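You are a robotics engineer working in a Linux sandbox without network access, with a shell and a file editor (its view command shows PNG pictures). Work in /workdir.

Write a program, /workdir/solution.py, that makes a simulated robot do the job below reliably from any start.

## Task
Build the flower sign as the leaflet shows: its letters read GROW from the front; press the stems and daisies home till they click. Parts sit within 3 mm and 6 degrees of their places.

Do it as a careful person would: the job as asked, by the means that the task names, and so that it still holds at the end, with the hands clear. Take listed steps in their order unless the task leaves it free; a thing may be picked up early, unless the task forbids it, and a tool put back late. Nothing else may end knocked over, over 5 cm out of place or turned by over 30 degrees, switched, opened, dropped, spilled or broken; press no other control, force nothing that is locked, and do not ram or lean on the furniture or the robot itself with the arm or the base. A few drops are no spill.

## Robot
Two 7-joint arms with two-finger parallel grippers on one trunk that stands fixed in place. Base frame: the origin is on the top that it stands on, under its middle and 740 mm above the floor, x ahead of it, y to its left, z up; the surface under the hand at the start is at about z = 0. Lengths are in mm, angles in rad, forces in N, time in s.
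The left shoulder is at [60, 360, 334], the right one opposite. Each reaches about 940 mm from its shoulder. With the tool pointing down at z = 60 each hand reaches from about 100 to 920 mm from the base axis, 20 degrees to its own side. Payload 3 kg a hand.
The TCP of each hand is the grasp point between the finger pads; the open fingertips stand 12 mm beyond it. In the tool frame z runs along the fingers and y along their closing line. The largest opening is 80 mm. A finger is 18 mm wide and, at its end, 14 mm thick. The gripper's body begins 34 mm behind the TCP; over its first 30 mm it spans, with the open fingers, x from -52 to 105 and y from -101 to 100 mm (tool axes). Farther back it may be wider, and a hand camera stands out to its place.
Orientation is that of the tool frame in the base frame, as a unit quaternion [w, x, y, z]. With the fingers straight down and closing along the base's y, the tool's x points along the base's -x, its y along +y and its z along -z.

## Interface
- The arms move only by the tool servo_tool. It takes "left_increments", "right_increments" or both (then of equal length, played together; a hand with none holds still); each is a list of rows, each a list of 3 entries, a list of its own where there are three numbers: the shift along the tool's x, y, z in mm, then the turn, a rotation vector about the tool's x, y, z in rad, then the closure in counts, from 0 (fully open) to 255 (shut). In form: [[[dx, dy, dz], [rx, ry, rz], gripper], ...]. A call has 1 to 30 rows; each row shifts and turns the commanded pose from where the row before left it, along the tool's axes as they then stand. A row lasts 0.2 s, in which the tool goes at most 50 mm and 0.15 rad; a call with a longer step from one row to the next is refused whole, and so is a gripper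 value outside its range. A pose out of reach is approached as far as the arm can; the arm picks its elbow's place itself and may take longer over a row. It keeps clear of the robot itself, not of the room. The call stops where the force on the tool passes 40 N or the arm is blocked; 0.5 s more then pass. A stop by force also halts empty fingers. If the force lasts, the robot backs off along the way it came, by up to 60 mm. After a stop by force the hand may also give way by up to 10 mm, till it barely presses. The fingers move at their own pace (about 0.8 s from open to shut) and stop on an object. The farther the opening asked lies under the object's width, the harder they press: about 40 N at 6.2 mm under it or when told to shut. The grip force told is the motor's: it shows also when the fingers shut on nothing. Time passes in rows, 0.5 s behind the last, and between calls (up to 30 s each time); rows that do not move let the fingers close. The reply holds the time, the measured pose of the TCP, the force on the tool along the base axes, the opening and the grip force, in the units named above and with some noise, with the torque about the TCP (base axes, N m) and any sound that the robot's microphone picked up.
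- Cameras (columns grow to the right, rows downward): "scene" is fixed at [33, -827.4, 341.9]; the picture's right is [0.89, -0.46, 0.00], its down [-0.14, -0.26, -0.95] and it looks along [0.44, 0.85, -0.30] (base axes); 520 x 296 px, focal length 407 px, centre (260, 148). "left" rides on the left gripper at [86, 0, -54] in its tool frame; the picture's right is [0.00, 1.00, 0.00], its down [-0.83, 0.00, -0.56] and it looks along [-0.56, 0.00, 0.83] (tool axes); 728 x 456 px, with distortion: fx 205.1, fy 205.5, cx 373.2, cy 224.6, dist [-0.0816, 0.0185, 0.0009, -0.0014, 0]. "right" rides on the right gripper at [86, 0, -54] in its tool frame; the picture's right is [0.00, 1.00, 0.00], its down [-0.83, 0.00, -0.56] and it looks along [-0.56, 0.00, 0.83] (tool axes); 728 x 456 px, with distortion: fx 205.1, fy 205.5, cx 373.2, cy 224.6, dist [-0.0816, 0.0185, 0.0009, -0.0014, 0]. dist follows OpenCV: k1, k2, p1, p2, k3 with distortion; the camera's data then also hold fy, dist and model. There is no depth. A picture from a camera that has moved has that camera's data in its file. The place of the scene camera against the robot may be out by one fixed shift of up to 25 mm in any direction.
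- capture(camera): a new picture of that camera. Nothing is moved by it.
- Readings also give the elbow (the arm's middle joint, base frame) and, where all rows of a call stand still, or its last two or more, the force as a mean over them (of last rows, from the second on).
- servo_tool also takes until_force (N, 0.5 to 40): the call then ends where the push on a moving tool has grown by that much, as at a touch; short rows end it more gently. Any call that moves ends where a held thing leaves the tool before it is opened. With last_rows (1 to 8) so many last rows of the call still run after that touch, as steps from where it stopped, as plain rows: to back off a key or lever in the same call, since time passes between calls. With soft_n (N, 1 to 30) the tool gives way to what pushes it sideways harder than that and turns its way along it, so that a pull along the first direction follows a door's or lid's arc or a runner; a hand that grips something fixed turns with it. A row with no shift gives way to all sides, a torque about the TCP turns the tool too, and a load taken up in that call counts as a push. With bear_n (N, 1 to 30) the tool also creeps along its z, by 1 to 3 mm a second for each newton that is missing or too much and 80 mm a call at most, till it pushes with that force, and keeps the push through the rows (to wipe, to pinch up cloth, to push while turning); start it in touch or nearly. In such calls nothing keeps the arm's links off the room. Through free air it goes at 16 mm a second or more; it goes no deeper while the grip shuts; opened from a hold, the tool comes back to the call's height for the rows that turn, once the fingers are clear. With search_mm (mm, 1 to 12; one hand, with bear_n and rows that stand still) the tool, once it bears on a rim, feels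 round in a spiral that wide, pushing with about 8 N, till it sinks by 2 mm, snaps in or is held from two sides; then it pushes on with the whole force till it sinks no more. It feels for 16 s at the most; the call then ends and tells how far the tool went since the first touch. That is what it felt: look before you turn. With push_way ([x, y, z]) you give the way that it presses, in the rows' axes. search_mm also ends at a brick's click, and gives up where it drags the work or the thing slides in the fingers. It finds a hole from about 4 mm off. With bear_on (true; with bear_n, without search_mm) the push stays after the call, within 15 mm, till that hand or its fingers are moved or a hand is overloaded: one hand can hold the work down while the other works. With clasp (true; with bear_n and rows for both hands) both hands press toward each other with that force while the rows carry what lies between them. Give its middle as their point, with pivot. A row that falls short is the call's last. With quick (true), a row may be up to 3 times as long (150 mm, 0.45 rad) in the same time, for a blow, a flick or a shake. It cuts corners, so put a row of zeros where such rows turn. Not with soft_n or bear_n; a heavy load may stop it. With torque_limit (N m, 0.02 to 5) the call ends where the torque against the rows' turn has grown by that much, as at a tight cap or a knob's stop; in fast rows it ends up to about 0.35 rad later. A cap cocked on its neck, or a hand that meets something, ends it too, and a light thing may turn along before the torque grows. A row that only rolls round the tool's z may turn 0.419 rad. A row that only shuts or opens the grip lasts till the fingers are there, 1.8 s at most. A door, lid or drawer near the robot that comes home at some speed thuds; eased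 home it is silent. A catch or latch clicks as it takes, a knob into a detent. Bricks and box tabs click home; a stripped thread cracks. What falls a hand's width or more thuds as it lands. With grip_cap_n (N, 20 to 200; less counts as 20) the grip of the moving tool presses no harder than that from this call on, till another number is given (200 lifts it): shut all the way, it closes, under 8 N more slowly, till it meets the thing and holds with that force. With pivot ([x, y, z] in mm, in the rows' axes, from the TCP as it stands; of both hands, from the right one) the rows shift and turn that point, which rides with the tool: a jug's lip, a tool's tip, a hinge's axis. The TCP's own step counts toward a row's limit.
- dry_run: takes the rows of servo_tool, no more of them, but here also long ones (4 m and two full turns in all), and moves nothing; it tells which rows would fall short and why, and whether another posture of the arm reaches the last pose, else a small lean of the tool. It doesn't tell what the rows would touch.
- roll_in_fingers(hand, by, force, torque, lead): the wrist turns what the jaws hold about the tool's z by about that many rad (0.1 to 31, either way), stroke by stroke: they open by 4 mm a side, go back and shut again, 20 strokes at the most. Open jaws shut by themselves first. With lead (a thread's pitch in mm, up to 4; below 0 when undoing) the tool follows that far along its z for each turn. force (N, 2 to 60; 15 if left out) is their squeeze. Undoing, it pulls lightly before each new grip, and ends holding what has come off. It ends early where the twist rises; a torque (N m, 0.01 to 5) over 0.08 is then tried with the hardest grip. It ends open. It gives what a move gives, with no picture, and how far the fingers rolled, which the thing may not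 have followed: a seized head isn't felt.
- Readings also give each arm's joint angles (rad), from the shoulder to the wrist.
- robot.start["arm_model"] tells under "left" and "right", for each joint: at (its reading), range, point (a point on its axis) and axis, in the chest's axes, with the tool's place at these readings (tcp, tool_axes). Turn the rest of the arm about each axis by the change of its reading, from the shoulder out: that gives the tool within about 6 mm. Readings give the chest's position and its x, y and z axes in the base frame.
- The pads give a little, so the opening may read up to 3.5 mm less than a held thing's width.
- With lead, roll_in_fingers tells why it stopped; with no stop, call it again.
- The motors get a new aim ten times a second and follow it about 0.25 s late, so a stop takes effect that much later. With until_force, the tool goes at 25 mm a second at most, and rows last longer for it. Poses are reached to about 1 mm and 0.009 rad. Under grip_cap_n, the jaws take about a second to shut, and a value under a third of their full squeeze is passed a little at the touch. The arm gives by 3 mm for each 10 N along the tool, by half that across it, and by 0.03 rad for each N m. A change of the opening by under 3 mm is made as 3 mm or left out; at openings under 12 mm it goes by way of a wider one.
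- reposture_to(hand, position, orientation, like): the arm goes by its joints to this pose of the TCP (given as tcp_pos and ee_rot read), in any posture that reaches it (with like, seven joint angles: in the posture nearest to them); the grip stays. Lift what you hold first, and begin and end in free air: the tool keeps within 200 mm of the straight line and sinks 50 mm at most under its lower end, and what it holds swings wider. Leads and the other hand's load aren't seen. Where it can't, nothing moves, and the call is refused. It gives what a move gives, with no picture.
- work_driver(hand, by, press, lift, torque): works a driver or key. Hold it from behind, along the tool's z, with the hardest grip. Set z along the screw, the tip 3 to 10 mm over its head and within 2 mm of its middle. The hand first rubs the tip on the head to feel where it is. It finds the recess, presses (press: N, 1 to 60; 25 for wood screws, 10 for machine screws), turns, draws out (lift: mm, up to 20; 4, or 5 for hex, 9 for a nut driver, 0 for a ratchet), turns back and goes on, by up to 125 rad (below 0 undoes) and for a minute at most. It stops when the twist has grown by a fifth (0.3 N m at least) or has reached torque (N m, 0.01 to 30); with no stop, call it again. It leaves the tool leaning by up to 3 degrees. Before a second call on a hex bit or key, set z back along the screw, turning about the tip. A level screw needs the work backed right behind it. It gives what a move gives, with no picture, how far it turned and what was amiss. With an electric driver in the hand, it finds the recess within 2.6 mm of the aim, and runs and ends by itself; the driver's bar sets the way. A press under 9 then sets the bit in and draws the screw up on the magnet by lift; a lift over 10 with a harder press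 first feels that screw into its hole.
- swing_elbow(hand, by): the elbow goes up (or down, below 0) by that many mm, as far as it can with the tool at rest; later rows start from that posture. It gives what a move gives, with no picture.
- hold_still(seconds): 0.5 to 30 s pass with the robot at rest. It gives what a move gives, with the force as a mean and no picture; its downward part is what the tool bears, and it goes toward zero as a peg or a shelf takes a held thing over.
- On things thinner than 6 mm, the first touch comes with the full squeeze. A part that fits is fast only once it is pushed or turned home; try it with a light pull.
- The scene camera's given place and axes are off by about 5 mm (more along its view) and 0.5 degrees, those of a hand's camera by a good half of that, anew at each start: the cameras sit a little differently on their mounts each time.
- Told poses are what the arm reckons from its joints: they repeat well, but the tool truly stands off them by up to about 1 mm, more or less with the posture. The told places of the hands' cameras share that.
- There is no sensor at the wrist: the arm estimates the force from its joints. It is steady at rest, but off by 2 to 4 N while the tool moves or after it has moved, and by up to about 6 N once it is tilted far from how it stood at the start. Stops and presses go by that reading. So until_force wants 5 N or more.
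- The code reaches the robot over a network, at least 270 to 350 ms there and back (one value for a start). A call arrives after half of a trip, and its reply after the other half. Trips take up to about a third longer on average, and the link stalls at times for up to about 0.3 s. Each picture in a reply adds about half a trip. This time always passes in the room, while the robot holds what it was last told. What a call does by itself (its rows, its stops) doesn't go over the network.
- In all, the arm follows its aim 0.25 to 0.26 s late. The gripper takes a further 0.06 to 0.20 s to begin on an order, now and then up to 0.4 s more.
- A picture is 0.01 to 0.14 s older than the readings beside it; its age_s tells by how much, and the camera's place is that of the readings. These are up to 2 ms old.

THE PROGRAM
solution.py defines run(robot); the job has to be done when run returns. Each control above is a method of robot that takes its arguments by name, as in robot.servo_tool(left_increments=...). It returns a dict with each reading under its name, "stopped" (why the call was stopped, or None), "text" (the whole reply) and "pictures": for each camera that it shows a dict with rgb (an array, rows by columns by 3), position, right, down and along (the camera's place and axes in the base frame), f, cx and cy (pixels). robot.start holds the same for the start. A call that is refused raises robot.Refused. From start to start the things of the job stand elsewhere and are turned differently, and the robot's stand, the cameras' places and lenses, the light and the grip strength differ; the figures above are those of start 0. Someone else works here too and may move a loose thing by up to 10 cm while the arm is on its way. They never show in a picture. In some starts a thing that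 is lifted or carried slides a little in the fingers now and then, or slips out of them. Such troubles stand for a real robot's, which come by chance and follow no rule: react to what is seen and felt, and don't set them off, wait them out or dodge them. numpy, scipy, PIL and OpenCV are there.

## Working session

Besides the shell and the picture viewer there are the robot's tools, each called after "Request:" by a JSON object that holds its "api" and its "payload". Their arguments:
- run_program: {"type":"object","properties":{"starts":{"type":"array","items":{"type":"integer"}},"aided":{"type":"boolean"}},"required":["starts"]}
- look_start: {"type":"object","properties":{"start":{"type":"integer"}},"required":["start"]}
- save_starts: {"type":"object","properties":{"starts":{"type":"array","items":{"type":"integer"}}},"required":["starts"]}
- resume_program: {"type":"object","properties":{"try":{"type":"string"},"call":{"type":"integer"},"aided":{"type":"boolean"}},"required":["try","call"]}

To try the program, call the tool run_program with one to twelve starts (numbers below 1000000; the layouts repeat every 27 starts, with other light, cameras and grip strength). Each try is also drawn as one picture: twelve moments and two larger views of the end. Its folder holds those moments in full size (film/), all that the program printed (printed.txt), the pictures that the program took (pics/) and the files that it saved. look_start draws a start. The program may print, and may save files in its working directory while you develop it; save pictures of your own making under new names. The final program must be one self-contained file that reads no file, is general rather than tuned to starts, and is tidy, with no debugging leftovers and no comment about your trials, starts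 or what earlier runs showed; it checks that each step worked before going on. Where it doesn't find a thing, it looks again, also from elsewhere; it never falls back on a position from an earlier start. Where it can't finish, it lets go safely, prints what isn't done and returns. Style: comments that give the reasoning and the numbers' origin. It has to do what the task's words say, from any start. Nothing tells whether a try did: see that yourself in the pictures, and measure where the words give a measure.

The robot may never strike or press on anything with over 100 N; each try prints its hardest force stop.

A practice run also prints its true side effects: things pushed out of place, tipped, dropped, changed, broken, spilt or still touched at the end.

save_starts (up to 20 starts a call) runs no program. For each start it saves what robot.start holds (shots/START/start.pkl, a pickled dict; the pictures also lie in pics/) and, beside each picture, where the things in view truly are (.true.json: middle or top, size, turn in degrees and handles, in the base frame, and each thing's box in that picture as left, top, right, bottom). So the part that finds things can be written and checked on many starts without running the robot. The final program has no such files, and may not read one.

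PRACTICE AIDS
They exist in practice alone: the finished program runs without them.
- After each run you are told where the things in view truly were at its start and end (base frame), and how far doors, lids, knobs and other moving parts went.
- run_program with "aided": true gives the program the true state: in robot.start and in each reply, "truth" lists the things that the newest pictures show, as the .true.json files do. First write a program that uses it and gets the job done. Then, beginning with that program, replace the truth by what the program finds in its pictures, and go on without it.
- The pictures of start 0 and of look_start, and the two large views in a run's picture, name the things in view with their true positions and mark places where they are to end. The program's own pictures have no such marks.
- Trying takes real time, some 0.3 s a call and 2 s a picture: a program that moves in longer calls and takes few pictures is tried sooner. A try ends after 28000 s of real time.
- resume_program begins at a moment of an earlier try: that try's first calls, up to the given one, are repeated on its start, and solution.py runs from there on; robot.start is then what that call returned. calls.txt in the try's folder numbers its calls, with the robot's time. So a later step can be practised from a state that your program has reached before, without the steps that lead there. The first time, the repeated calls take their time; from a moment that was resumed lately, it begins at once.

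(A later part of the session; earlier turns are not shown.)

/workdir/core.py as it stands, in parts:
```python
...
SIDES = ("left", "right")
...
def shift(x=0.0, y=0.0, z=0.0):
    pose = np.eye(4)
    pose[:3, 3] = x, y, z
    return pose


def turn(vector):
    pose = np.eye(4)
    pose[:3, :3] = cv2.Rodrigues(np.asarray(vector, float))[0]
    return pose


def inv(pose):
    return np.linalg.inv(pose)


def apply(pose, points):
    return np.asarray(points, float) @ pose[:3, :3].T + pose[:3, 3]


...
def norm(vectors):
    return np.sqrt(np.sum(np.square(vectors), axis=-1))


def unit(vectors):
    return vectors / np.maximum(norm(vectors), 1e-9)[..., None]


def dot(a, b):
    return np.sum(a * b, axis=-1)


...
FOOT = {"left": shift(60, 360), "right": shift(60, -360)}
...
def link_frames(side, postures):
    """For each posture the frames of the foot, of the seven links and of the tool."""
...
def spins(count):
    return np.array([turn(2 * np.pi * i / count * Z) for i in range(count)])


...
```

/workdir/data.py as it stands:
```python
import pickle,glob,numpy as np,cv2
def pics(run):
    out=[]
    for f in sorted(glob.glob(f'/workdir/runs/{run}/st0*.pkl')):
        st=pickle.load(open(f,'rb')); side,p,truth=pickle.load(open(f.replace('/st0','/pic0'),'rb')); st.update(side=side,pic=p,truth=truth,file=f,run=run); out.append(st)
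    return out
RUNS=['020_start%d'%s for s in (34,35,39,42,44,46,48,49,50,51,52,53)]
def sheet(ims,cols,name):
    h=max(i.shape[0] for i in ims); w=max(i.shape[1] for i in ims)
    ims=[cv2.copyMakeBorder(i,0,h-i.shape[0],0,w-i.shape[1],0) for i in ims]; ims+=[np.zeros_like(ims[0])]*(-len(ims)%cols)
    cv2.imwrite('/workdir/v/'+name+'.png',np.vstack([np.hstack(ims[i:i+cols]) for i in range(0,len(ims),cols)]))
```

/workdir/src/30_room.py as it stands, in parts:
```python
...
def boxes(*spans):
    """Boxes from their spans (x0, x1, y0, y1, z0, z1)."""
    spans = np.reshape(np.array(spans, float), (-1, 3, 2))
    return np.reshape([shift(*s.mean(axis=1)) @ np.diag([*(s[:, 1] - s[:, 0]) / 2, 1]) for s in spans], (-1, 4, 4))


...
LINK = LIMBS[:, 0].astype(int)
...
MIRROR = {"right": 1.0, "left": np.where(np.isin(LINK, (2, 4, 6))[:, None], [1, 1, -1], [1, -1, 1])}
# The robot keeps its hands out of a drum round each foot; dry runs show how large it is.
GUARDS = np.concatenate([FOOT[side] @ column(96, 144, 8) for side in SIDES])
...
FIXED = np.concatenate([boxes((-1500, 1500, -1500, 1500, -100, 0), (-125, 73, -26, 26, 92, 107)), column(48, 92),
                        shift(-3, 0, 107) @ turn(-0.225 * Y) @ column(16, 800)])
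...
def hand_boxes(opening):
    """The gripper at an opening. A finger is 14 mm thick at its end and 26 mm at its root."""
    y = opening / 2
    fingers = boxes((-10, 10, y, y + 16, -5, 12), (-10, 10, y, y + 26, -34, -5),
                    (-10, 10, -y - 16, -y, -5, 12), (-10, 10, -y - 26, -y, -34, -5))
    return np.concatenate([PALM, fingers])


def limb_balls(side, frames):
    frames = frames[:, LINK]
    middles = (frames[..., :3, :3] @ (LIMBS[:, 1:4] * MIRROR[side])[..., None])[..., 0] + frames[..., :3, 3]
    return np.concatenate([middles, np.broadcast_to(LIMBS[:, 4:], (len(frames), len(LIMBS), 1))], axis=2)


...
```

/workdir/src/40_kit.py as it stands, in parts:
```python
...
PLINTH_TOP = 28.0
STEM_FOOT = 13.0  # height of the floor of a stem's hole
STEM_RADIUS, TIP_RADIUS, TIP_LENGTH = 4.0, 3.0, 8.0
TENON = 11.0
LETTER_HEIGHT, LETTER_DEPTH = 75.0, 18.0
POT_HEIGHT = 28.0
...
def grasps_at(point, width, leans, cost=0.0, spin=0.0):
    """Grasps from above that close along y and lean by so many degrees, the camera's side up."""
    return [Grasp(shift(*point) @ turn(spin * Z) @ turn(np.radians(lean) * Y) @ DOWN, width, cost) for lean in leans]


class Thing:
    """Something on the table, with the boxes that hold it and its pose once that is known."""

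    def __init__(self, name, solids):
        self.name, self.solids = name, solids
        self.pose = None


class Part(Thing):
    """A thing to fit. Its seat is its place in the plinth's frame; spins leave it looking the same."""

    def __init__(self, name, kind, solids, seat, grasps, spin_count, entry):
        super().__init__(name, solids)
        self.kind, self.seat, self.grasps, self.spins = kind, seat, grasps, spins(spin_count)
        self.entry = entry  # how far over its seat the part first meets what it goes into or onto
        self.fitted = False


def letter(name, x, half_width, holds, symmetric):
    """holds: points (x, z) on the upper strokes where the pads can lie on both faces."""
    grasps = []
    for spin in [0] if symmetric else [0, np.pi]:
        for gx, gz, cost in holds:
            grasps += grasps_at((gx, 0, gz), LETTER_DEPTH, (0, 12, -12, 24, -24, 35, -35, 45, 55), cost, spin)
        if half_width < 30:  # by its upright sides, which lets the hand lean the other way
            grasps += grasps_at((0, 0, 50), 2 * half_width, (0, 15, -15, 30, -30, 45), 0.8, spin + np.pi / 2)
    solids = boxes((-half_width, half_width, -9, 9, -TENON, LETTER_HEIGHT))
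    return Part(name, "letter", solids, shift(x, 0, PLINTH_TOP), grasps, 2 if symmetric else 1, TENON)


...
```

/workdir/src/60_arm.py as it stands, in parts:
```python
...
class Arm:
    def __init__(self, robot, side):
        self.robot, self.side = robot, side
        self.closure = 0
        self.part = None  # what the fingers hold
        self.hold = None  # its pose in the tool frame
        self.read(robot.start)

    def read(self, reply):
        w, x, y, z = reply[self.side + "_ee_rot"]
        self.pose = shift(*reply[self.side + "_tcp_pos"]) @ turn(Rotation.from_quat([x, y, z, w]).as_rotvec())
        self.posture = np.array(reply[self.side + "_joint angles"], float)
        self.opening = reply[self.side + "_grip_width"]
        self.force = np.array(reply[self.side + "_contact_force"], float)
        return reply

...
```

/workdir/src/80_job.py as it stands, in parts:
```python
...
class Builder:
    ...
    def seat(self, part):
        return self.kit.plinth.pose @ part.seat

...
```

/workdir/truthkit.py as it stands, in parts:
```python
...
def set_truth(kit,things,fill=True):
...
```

View /workdir/v/a.png

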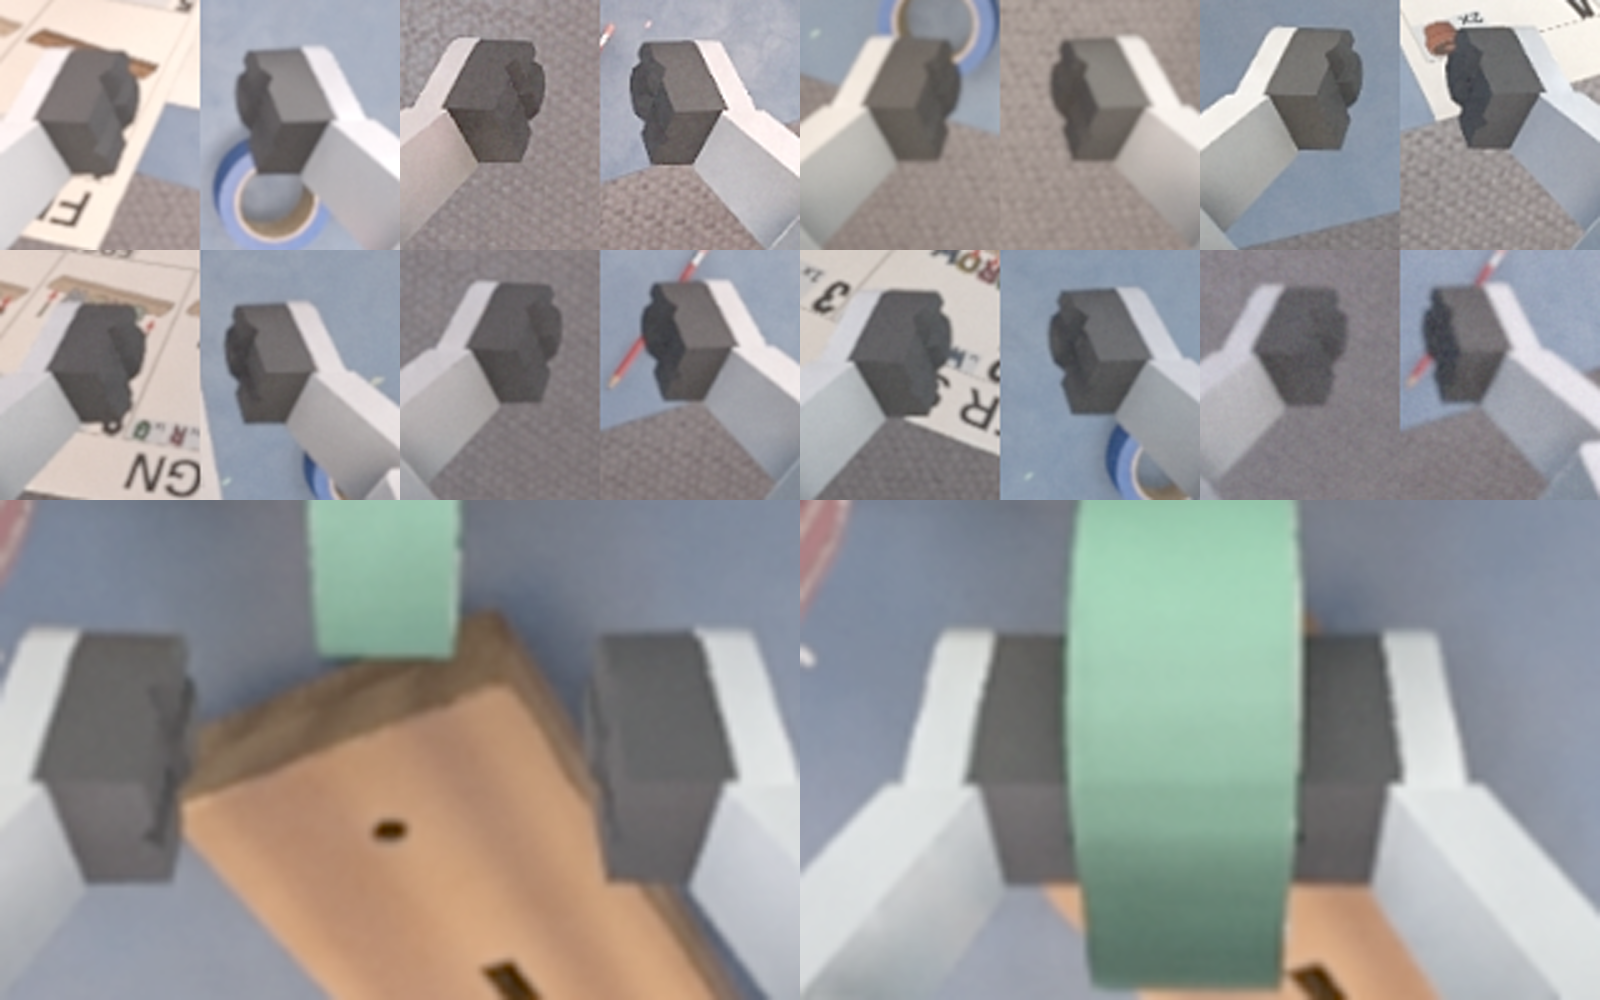

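```bash
cd /workdir; cat > src/35_shapes.py <<'E'
# --------------------------------------------------------------------------------------------
# Shapes, for comparing with pictures. A loft is a row of rings of points, closed at both ends,
# with a label for the first end, for each span between rings and for the last end. A label is a
# colour's name; a word after it tells apart faces of one colour whose border can be seen.
# --------------------------------------------------------------------------------------------

def loft(rings, *labels):
    return np.array(rings, float), list(labels) if len(labels) > 1 else list(labels) * (len(rings) + 1)


def lathe(profile, *labels, sides=32):
    """profile: points (r, z)."""
    return loft(np.array([[r, 0, z] for r, z in profile]) @ spins(sides)[:, :3, :3].transpose(2, 0, 1).reshape(3, -1)
                .reshape(3, sides * 3) and None, *labels)
E
cat > src/35_shapes.py <<'E'
# --------------------------------------------------------------------------------------------
# Shapes, for comparing with pictures. A loft is a row of rings of points, closed at both ends,
# with a label for the first end, for each span between rings and for the last end. A label is a
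# colour's name; a word after it tells apart faces of one colour whose border can be seen.
# --------------------------------------------------------------------------------------------

def loft(rings, *labels):
    return np.array(rings, float), list(labels) if len(labels) > 1 else list(labels) * (len(rings) + 1)


def moved(pose, body):
    return apply(pose, body[0]), body[1]


def lathe(profile, *labels, sides=32):
    """A round body from points (r, z)."""
    return loft([(spins(sides) @ [r, 0, z, 1])[:, :3] for r, z in profile], *labels)


def block(x0, x1, y0, y1, z0, z1, *labels):
    return loft([[(x0, y0, z), (x1, y0, z), (x1, y1, z), (x0, y1, z)] for z in (z0, z1)], *labels)


def stroke(sections, colour):
    """A letter's stroke from its sections, each an outer and an inner point (x, z, x, z)."""
    y = LETTER_DEPTH / 2
    return loft([[(a, -y, b), (a, y, b), (c, y, d), (c, -y, d)] for a, b, c, d in sections], colour)


def bend(x, z, first, last):
    """Sections round a corner, from and to so many degrees: 20 mm outer radius, 16 mm of stroke."""
    return [(x + 20 * np.cos(a), z + 20 * np.sin(a), x + 4 * np.cos(a), z + 4 * np.sin(a))
            for a in np.radians(np.linspace(first, last, 7))]


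class Shape:
    """Triangles, points along the edges that may show as lines, and probes spread over the skin."""

    def __init__(self, *lofts):
        corners, faces, labels = [], [], []
        for rings, names in lofts:
            number = len(corners) + np.arange(rings[..., 0].size).reshape(rings.shape[:2])
            beside = np.roll(number, -1, axis=1)
            spans = [np.column_stack([np.full(len(number[0]) - 2, number[0, 0]), number[0, 2:], number[0, 1:-1]])]
            spans += [np.concatenate([np.column_stack([a, b, d]), np.column_stack([a, d, c])])
                      for a, b, c, d in zip(number, beside, number[1:], beside[1:])]
            spans += [(spans[0] + number[-1, 0] - number[0, 0])[:, ::-1]]
            corners += list(rings.reshape(-1, 3))
            inside_out = np.linalg.det(np.array(corners)[np.concatenate(spans)]).sum() < 0
            for span, name in zip(spans, names):
                faces += list(span[:, ::-1] if inside_out else span)
                labels += [name] * len(span)
        corners, faces = np.array(corners), np.array(faces)
        self.triangles = corners[faces]
        names, self.labels = np.unique(labels, return_inverse=True)
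        self.colours = [name.split()[0] for name in names]
        areas = np.cross(self.triangles[:, 1] - self.triangles[:, 0], self.triangles[:, 2] - self.triangles[:, 0]) / 2
        self.normals = unit(areas)
        self.middle = (corners.min(axis=0) + corners.max(axis=0)) / 2
        self.radius = norm(corners - self.middle).max()

        sides = np.sort(np.stack([faces, np.roll(faces, 1, axis=1)], axis=2).reshape(-1, 2), axis=1)
        order = np.lexsort(sides.T)
        ends, pairs = corners[sides[order[::2]]], order.reshape(-1, 2) // 3
        bent = (dot(*self.normals[pairs.T]) < 0.999) | np.not_equal(*self.labels[pairs.T])
        ends, pairs = ends[bent], pairs[bent]
        counts = np.ceil(norm(ends[:, 1] - ends[:, 0]) / max(1.0, self.radius / 100) + 1e-6).astype(int)
        self.line_faces = np.repeat(pairs, counts, axis=0)
        self.line_steps = np.repeat((ends[:, 1] - ends[:, 0]) / counts[:, None], counts, axis=0)
        along = np.concatenate([np.arange(count) + 0.5 for count in counts])[:, None]
        self.line_points = np.repeat(ends[:, 0], counts, axis=0) + along * self.line_steps

        share = np.cumsum(norm(areas))
        self.probe_faces = np.searchsorted(share, (np.arange(120) + 0.5) / 120 * share[-1])
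        mix = np.random.default_rng(0).dirichlet(np.ones(3), 120)
        self.probes = (mix[:, None] @ self.triangles[self.probe_faces])[:, 0]

    def first_hits(self, eye, rays):
        """For each unit ray from the eye the label that it meets first (-1: none) and how far off."""
        facing = np.nonzero(dot(self.normals, eye - self.triangles[:, 0]) > 0)[0]
        spokes = (self.triangles[facing] - eye).astype(np.float32)
        walls = np.cross(spokes, np.roll(spokes, 1, axis=1))
        rays = rays.astype(np.float32)
        inside = (rays @ walls[:, 0].T >= 0) & (rays @ walls[:, 1].T >= 0) & (rays @ walls[:, 2].T >= 0)
        ray, face = np.nonzero(inside)
        normals = self.normals[facing[face]]
        far = dot(spokes[face, 0], normals) / np.minimum(dot(rays[ray], normals), -1e-9)
        order = np.argsort(-far)  # so that the nearest is written last
        labels, ranges = np.full(len(rays), -1), np.full(len(rays), np.inf)
        labels[ray[order]], ranges[ray[order]] = self.labels[facing[face[order]]], far[order]
        return labels, ranges


E
cat > src/65_view.py <<'E'
# --------------------------------------------------------------------------------------------
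# Pictures.
# --------------------------------------------------------------------------------------------

def box_ranges(eye, rays, solids):
    """How far each unit ray goes till it meets one of the boxes."""
    to_box = inv(solids)[:, :3]
    start, way = (to_box @ [*eye, 1])[..., None], to_box[..., :3] @ rays.T + 1e-12
    enter, leave = ((-np.sign(way) - start) / way).max(axis=1), ((np.sign(way) - start) / way).min(axis=1)
    return np.where((enter < leave) & (enter > 0), enter, np.inf).min(axis=0, initial=np.inf)


def ball_ranges(eye, rays, balls):
    along = rays @ (balls[:, :3] - eye).T
    chord = balls[:, 3] ** 2 - norm(balls[:, :3] - eye) ** 2 + along ** 2
    return np.where((chord > 0) & (along > 0), along - np.sqrt(np.abs(chord)), np.inf).min(axis=1)


def sample(image, pixels):
    flat = pixels.reshape(len(pixels), -1, 2).astype(np.float32)
    values = cv2.remap(image, flat, None, cv2.INTER_LINEAR, borderMode=cv2.BORDER_REPLICATE)
    return values.reshape(pixels.shape[:-1] + image.shape[2:])


class View:
    """A picture from a hand's camera, with the robot as it then stood."""

    def __init__(self, picture, arm, arms):
        self.arm, self.tool, self.opening = arm, arm.pose, arm.opening
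        self.rgb = picture["rgb"].astype(np.float32)
        axes = np.column_stack([picture["right"], picture["down"], picture["along"]])
        self.told = shift(*picture["position"]) @ turn(Rotation.from_matrix(axes).as_rotvec())
        self.focal = np.array([picture["f"], picture["fy"]])
        self.centre = np.array([picture["cx"], picture["cy"]])
        self.distortion = picture["dist"]
        self.size = np.array(self.rgb.shape[1::-1])
        self.balls = np.concatenate([limb_balls(a.side, link_frames(a.side, a.posture))[0, LINK <= (5 if a is arm else 7)]
                                     for a in arms]) + [0, 0, 0, 10]
        self.solids = np.concatenate([FIXED[1:], FEET, arm.pose @ hand_boxes(arm.opening)[[0, 5, 6, 7, 8]]]
                                     + [a.pose @ hand_boxes(a.opening) for a in arms if a is not arm])

    @property
    def pose(self):
        return self.told @ self.arm.camera_error

    def distort(self, flat):
        k1, k2, p1, p2, k3 = self.distortion
        x, y = flat[..., 0], flat[..., 1]
        r = x * x + y * y
        gain = 1 + r * (k1 + r * (k2 + r * k3)) + 2 * (p1 * y + p2 * x)
        return np.stack([x * gain + p2 * r, y * gain + p1 * r], axis=-1)

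    def pixels(self, points):
        """Where points show; those behind the camera fall far outside the picture."""
        local = apply(inv(self.pose), points)
        return self.distort(np.clip(local[..., :2] / np.maximum(local[..., 2:], 1e-3), -5, 5)) * self.focal + self.centre

    def rays(self, pixels):
        flat = aim = (pixels - self.centre) / self.focal
        for _ in range(12):
            flat = flat + 0.7 * (aim - self.distort(flat))
        return unit(np.concatenate([flat, np.ones_like(flat[..., :1])], axis=-1)) @ self.pose[:3, :3].T

    def frames(self, pixels, border=4):
        return np.all((pixels > border) & (pixels < self.size - 1 - border), axis=-1)

    def free_range(self, rays, solids):
        eye = self.pose[:3, 3]
        return np.minimum(box_ranges(eye, rays, np.concatenate([self.solids, *solids])), ball_ranges(eye, rays, self.balls))


# Points on the lines that a shape should show: where they are on it, the direction across the
# line in the picture, and the colours behind and ahead in that direction (None: the background).
Lines = namedtuple("Lines", "view points across behind ahead")


def lines_of(shape, pose, view, solids, most=240):
    """The shape's outline and colour borders, as far as the robot and the solids leave them in view."""
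    eye = apply(inv(pose), view.pose[:3, 3])
    facing = dot(shape.normals, eye - shape.triangles[:, 0]) > 0
    a, b = shape.line_faces.T
    shown = (facing[a] != facing[b]) | (facing[a] & (shape.labels[a] != shape.labels[b]))
    points = shape.line_points[shown]
    pixels = view.pixels(apply(pose, points))
    steps = view.pixels(apply(pose, points + shape.line_steps[shown])) - pixels
    run = np.cumsum(np.append(0, np.minimum(norm(steps), 10) * view.frames(pixels)))[1:]
    total = run.max(initial=0)
    chosen = np.unique(np.searchsorted(run, np.arange(0.5, total, max(1.5, total / most))))
    points, pixels, across = points[chosen], pixels[chosen], unit(steps[chosen]) @ [[0, -1], [1, 0]]
    ranges = norm(points - eye)
    good = np.ones(len(points), bool)
    labels, near = [], []
    for side in (-1, 1):
        label, far = shape.first_hits(eye, view.rays(pixels + 0.6 * side * across) @ pose[:3, :3])
        good &= far > 0.9 * ranges
        good &= view.free_range(view.rays(pixels + 1.5 * side * across), solids) > ranges - 1 - 0.015 * ranges
        labels.append(label)
        near.append(far < 1.1 * ranges)
    good &= (labels[0] != labels[1]) & (near[0] | near[1])
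    colours = np.array(shape.colours + [None])
    return Lines(view, points[good], across[good], colours[labels[0][good]], colours[labels[1][good]])


E
python3 - <<'E'
s=open('src/30_room.py').read()
s=s.replace('''# The robot keeps its hands out''','''FEET = np.concatenate([FOOT[side] @ boxes((-160, 20, -100, 100, 0, 40), (-130, 0, -75, 75, 40, 125)) for side in SIDES])
# The robot keeps its hands out''')
open('src/30_room.py','w').write(s)
s=open('src/60_arm.py').read()
s=s.replace('''        self.read(robot.start)
''','''        self.camera_error = np.eye(4)  # from where the camera is told to be to where it is
        self.read(robot.start)
''')
open('src/60_arm.py','w').write(s)
s=open('src/40_kit.py').read()
s=s.replace('''    def __init__(self, name, solids):
        self.name, self.solids = name, solids
''','''    def __init__(self, name, solids, shape):
        self.name, self.solids, self.shape = name, solids, shape
''').replace('''    def __init__(self, name, kind, solids, seat, grasps, spin_count, entry):
        super().__init__(name, solids)''','''    def __init__(self, name, kind, solids, shape, seat, grasps, spin_count, entry):
        super().__init__(name, solids, shape)''')
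s=s[:s.index('def letter(name')]+'''# For each letter: its middle on the plinth, its half width, its colour, its tenons' middles and
# half length, its strokes, and the points (x, z, cost) where the pads can lie on both its faces.
RING = bend(9, 55, 0, 90) + bend(-9, 55, 90, 180) + bend(-9, 20, 180, 270) + bend(9, 20, 270, 360)
LETTERS = {
    "G": (-108.0, 29.0, "green", [0], 10, [[(29, 51, 13, 51)] + RING + [(29, 42, 13, 42)], [(0, 27, 0, 42), (14, 27, 14, 42)]],
          [(0, 66, 0)]),
    "R": (-40.5, 27.5, "pink", [-19.5, 19.5], 6,
          [[(-27.5, 0, -12, 0), (-27.5, 75, -12, 75)], [(27.5, 0, 10, 0), (15, 31, -3, 31)],
           [(-13, 75, -13, 59)] + bend(7.5, 55, 90, 0) + bend(7.5, 47, 0, -90) + [(-13, 27, -13, 43)]], [(0, 66, 0)]),
    "O": (28.0, 29.0, "yellow", [0], 10, [RING + RING[:1]], [(0, 66, 0)]),
    "W": (103.0, 37.5, "blue", [-17, 17], 6,
          [np.array(sections) * [way, 1, way, 1] for way in (1, -1)
           for sections in ([(25, 0, 9, 0), (37.5, 75, 22, 75)], [(25, 0, 9, 0), (8.5, 52, -8.5, 52)])],
          [(0, 46, 0), (28, 64, 0.5), (-28, 64, 0.5)])}


def letter(name):
    x, half_width, colour, tenons, half_tenon, strokes, holds = LETTERS[name]
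    symmetric = name in "OW"
    grasps = []
    for spin in [0] if symmetric else [0, np.pi]:
        for gx, gz, cost in holds:
            grasps += grasps_at((gx, 0, gz), LETTER_DEPTH, (0, 12, -12, 24, -24, 35, -35, 45, 55), cost, spin)
        if half_width < 30:  # by its upright sides, which lets the hand lean the other way
            grasps += grasps_at((0, 0, 50), 2 * half_width, (0, 15, -15, 30, -30, 45), 0.8, spin + np.pi / 2)
    shape = Shape(*[stroke(sections, colour) for sections in strokes],
                  *[block(t - half_tenon, t + half_tenon, -4.5, 4.5, -TENON, 0, "wood") for t in tenons])
    solids = boxes((-half_width, half_width, -9, 9, -TENON, LETTER_HEIGHT))
    return Part(name, "letter", solids, shape, shift(x, 0, PLINTH_TOP), grasps, 2 if symmetric else 1, TENON)


def stem(name, x, length):
    # 20 mm under the top the pads are on the green part, and the palm is 14 mm over the tip.
    grasps = grasps_at((0, 0, length - 20), 2 * STEM_RADIUS, range(-30, 61, 15))
    neck = length - TIP_LENGTH
    shape = Shape(lathe([(STEM_RADIUS, 0), (STEM_RADIUS, neck), (TIP_RADIUS, neck), (TIP_RADIUS, length)],
                        "leaf", "leaf", "leaf", "wood", "wood", sides=16))
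    part = Part(name, "stem", boxes((-4, 4, -4, 4, 0, length)), shape, shift(x, 0, STEM_FOOT), grasps, 24,
                PLINTH_TOP - STEM_FOOT)
    part.length = length
    return part


def pot(name, on):
    grasps = grasps_at((0, 0, 25), 35.0, (-15, 0, 15, 30)) + grasps_at((4.2, 0, 28.2), 35.0, (45,))
    shape = Shape(lathe([(11.5, 0), (15.3, 19), (17.2, 19), (17.5, POT_HEIGHT), (15, POT_HEIGHT), (5, POT_HEIGHT)],
                        "clay", "clay", "clay", "clay", "clay", "dark", "dark"))
    return Part(name, "pot", boxes((-17, 17, -17, 17, 0, POT_HEIGHT)), shape, shift(on.seat[0, 3], 0, PLINTH_TOP), grasps,
                24, STEM_FOOT + on.length - PLINTH_TOP)


def daisy(colour, on):
    grasps = grasps_at((0, 0, 15), 46.0, (0,)) + grasps_at((0, 0, 17), 46.0, (-15, 15, 30, 45))
    petal = lathe([(1.5, 4), (3.8, 10), (4.8, 15), (4.2, 19.5), (0.8, 23)], colour, sides=8)
    petal = moved(shift(z=11) @ np.diag([1, 1, 0.35, 1]) @ turn(np.pi / 2 * Y), petal)
    shape = Shape(lathe([(5.5, 0), (7, 10)], "leaf", sides=12), lathe([(6, 13.5), (5, 15.5), (2.5, 17)], "amber", sides=16),
                  *[moved(spin, petal) for spin in spins(10)])
    return Part(colour + " daisy", "daisy", boxes((-22, 22, -22, 22, 0, 17)), shape,
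                on.seat @ shift(z=on.length - TIP_LENGTH), grasps, 20, TIP_LENGTH)


def plinth():
    top = PLINTH_TOP
    slots = [block(x + t - half - 0.5, x + t + half + 0.5, -4.85, 4.85, top, top + 0.02, "dark")
             for x, _, _, tenons, half, _, _ in LETTERS.values() for t in tenons]
    holes = [moved(shift(x), lathe([(4.3, top), (4.3, top + 0.02)], "dark", sides=16)) for x in (-175, 175)]
    span = (-205, 205, -45, 45, 0, top)
    return Thing("plinth", boxes(span), Shape(block(*span, "wood side", "wood side", "wood"), *slots, *holes))


def wooden(name, *spans):
    return Thing(name, boxes(*spans), Shape(*[block(*span, "wood") for span in spans]))


def leaflet():
    """Its board rises at 60 degrees to 265 mm; its stand is 40 mm deep behind that."""
    board = shift(y=-97) @ turn(np.radians(60) * X)
    solids = np.concatenate([board @ boxes((-210, 210, 0, 306, -30, 0)), boxes((-210, 210, 56, 97, 0, 265))])
    return Thing("leaflet", solids, Shape(moved(board, block(-210, 210, 0, 306, -2, 0, "paper"))))


class Kit:
    def __init__(self):
        self.plinth, self.leaflet = plinth(), leaflet()
        self.letter_holder = wooden("letter holder", (-90, 90, -55, 55, 0, 21))
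        self.flower_holder = wooden("flower holder", (-75, 75, -55, 25, 0, 8), (-75, 75, 25, 55, 0, 28),
                                    (-44.5, -39.5, -30.5, -25.5, 8, 28), (39.5, 44.5, -30.5, -25.5, 8, 28))
        self.letters = [letter(name) for name in LETTERS]
        self.stems = [stem("long stem", -175.0, 133.0), stem("short stem", 175.0, 98.0)]
        self.pots = [pot("pot for the long stem", self.stems[0]), pot("pot for the short stem", self.stems[1])]
        self.daisies = [daisy("white", self.stems[0]), daisy("purple", self.stems[1])]
        self.parts = self.letters + self.stems + self.pots + self.daisies  # in the leaflet's order
        self.things = [self.plinth, self.letter_holder, self.flower_holder, self.leaflet] + self.parts

    def solids(self, but=()):
        return [thing.pose @ thing.solids for thing in self.things if thing.pose is not None and thing not in but]


'''
open('src/40_kit.py','w').write(s)
E
cat > mk.sh <<'E'
#!/bin/bash
cd /workdir; cat src/[0-9]*.py > core.py
E
chmod +x mk.sh; ./mk.sh
cat >> data.py <<'E'
from core import *
np.set_printoptions(precision=2,suppress=True,linewidth=200)
class FArm:
    def __init__(s,side): s.side=side; s.camera_error=np.eye(4)
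def load(run):
    """views with .st ; arms shared"""
    arms={s:FArm(s) for s in SIDES}; V=[]
    for st in pics(run):
        for s,a in arms.items(): a.pose,a.posture,a.opening=st['arms'][s][:3]
        v=View(st['pic'],arms[st['side']],list(arms.values())); v.st=st; V.append(v)
    return V,arms
exec(open('/workdir/truthkit.py').read())
def true_kit(run):
    k=Kit(); set_truth(k,pickle.load(open(f'/workdir/runs/{run}/truth0.pkl','rb'))); return k
def draw(view,L,crop=None,zoom=3,found=None):
    im=view.rgb[:,:,::-1].astype(np.uint8); x0,y0,x1,y1=crop or (0,0,728,456)
    im=cv2.resize(im[y0:y1,x0:x1],None,fx=zoom,fy=zoom,interpolation=cv2.INTER_CUBIC)
    for px,col in L:
        for u in px: cv2.circle(im,(int(((u[0]-x0+.5)*zoom-.5)*8),int(((u[1]-y0+.5)*zoom-.5)*8)),5,col,-1,cv2.LINE_AA,3)
    return im
def around(view,pts,half):
    c=view.pixels(pts).mean(0); x=int(np.clip(c[0]-half,0,728-2*half)); y=int(np.clip(c[1]-half,0,456-2*half)); return x,y,x+2*half,y+2*half
E
cat > t1.py <<'E'
from data import *
import time
V,arms=load(RUNS[5]); t=time.time(); k=true_kit(RUNS[5]); print('kit',time.time()-t,[(len(x.shape.triangles),len(x.shape.line_points)) for x in k.things])
ims=[]
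for v in (V[2],V[6]):
    L=[]; t=time.time()
    for th in k.things:
        l=lines_of(th.shape,th.pose,v,k.solids(but=[th])); L.append((v.pixels(apply(th.pose,l.points)),(0,255,0)))
    print(time.time()-t); ims.append(draw(v,L,(0,0,728,380),2))
sheet(ims,1,'a')
E
OMP_NUM_THREADS=1 python3 t1.py
```

```text
kit 0.038703203201293945 [(204, 1440), (12, 1176), (48, 2072), (12, 1124), (260, 2372), (172, 2082), (240, 2166), (72, 1912), (124, 2288), (124, 1728), (380, 1504), (380, 1504), (896, 3108), (896, 3108)]
0.03672027587890625
0.033353328704833984
```

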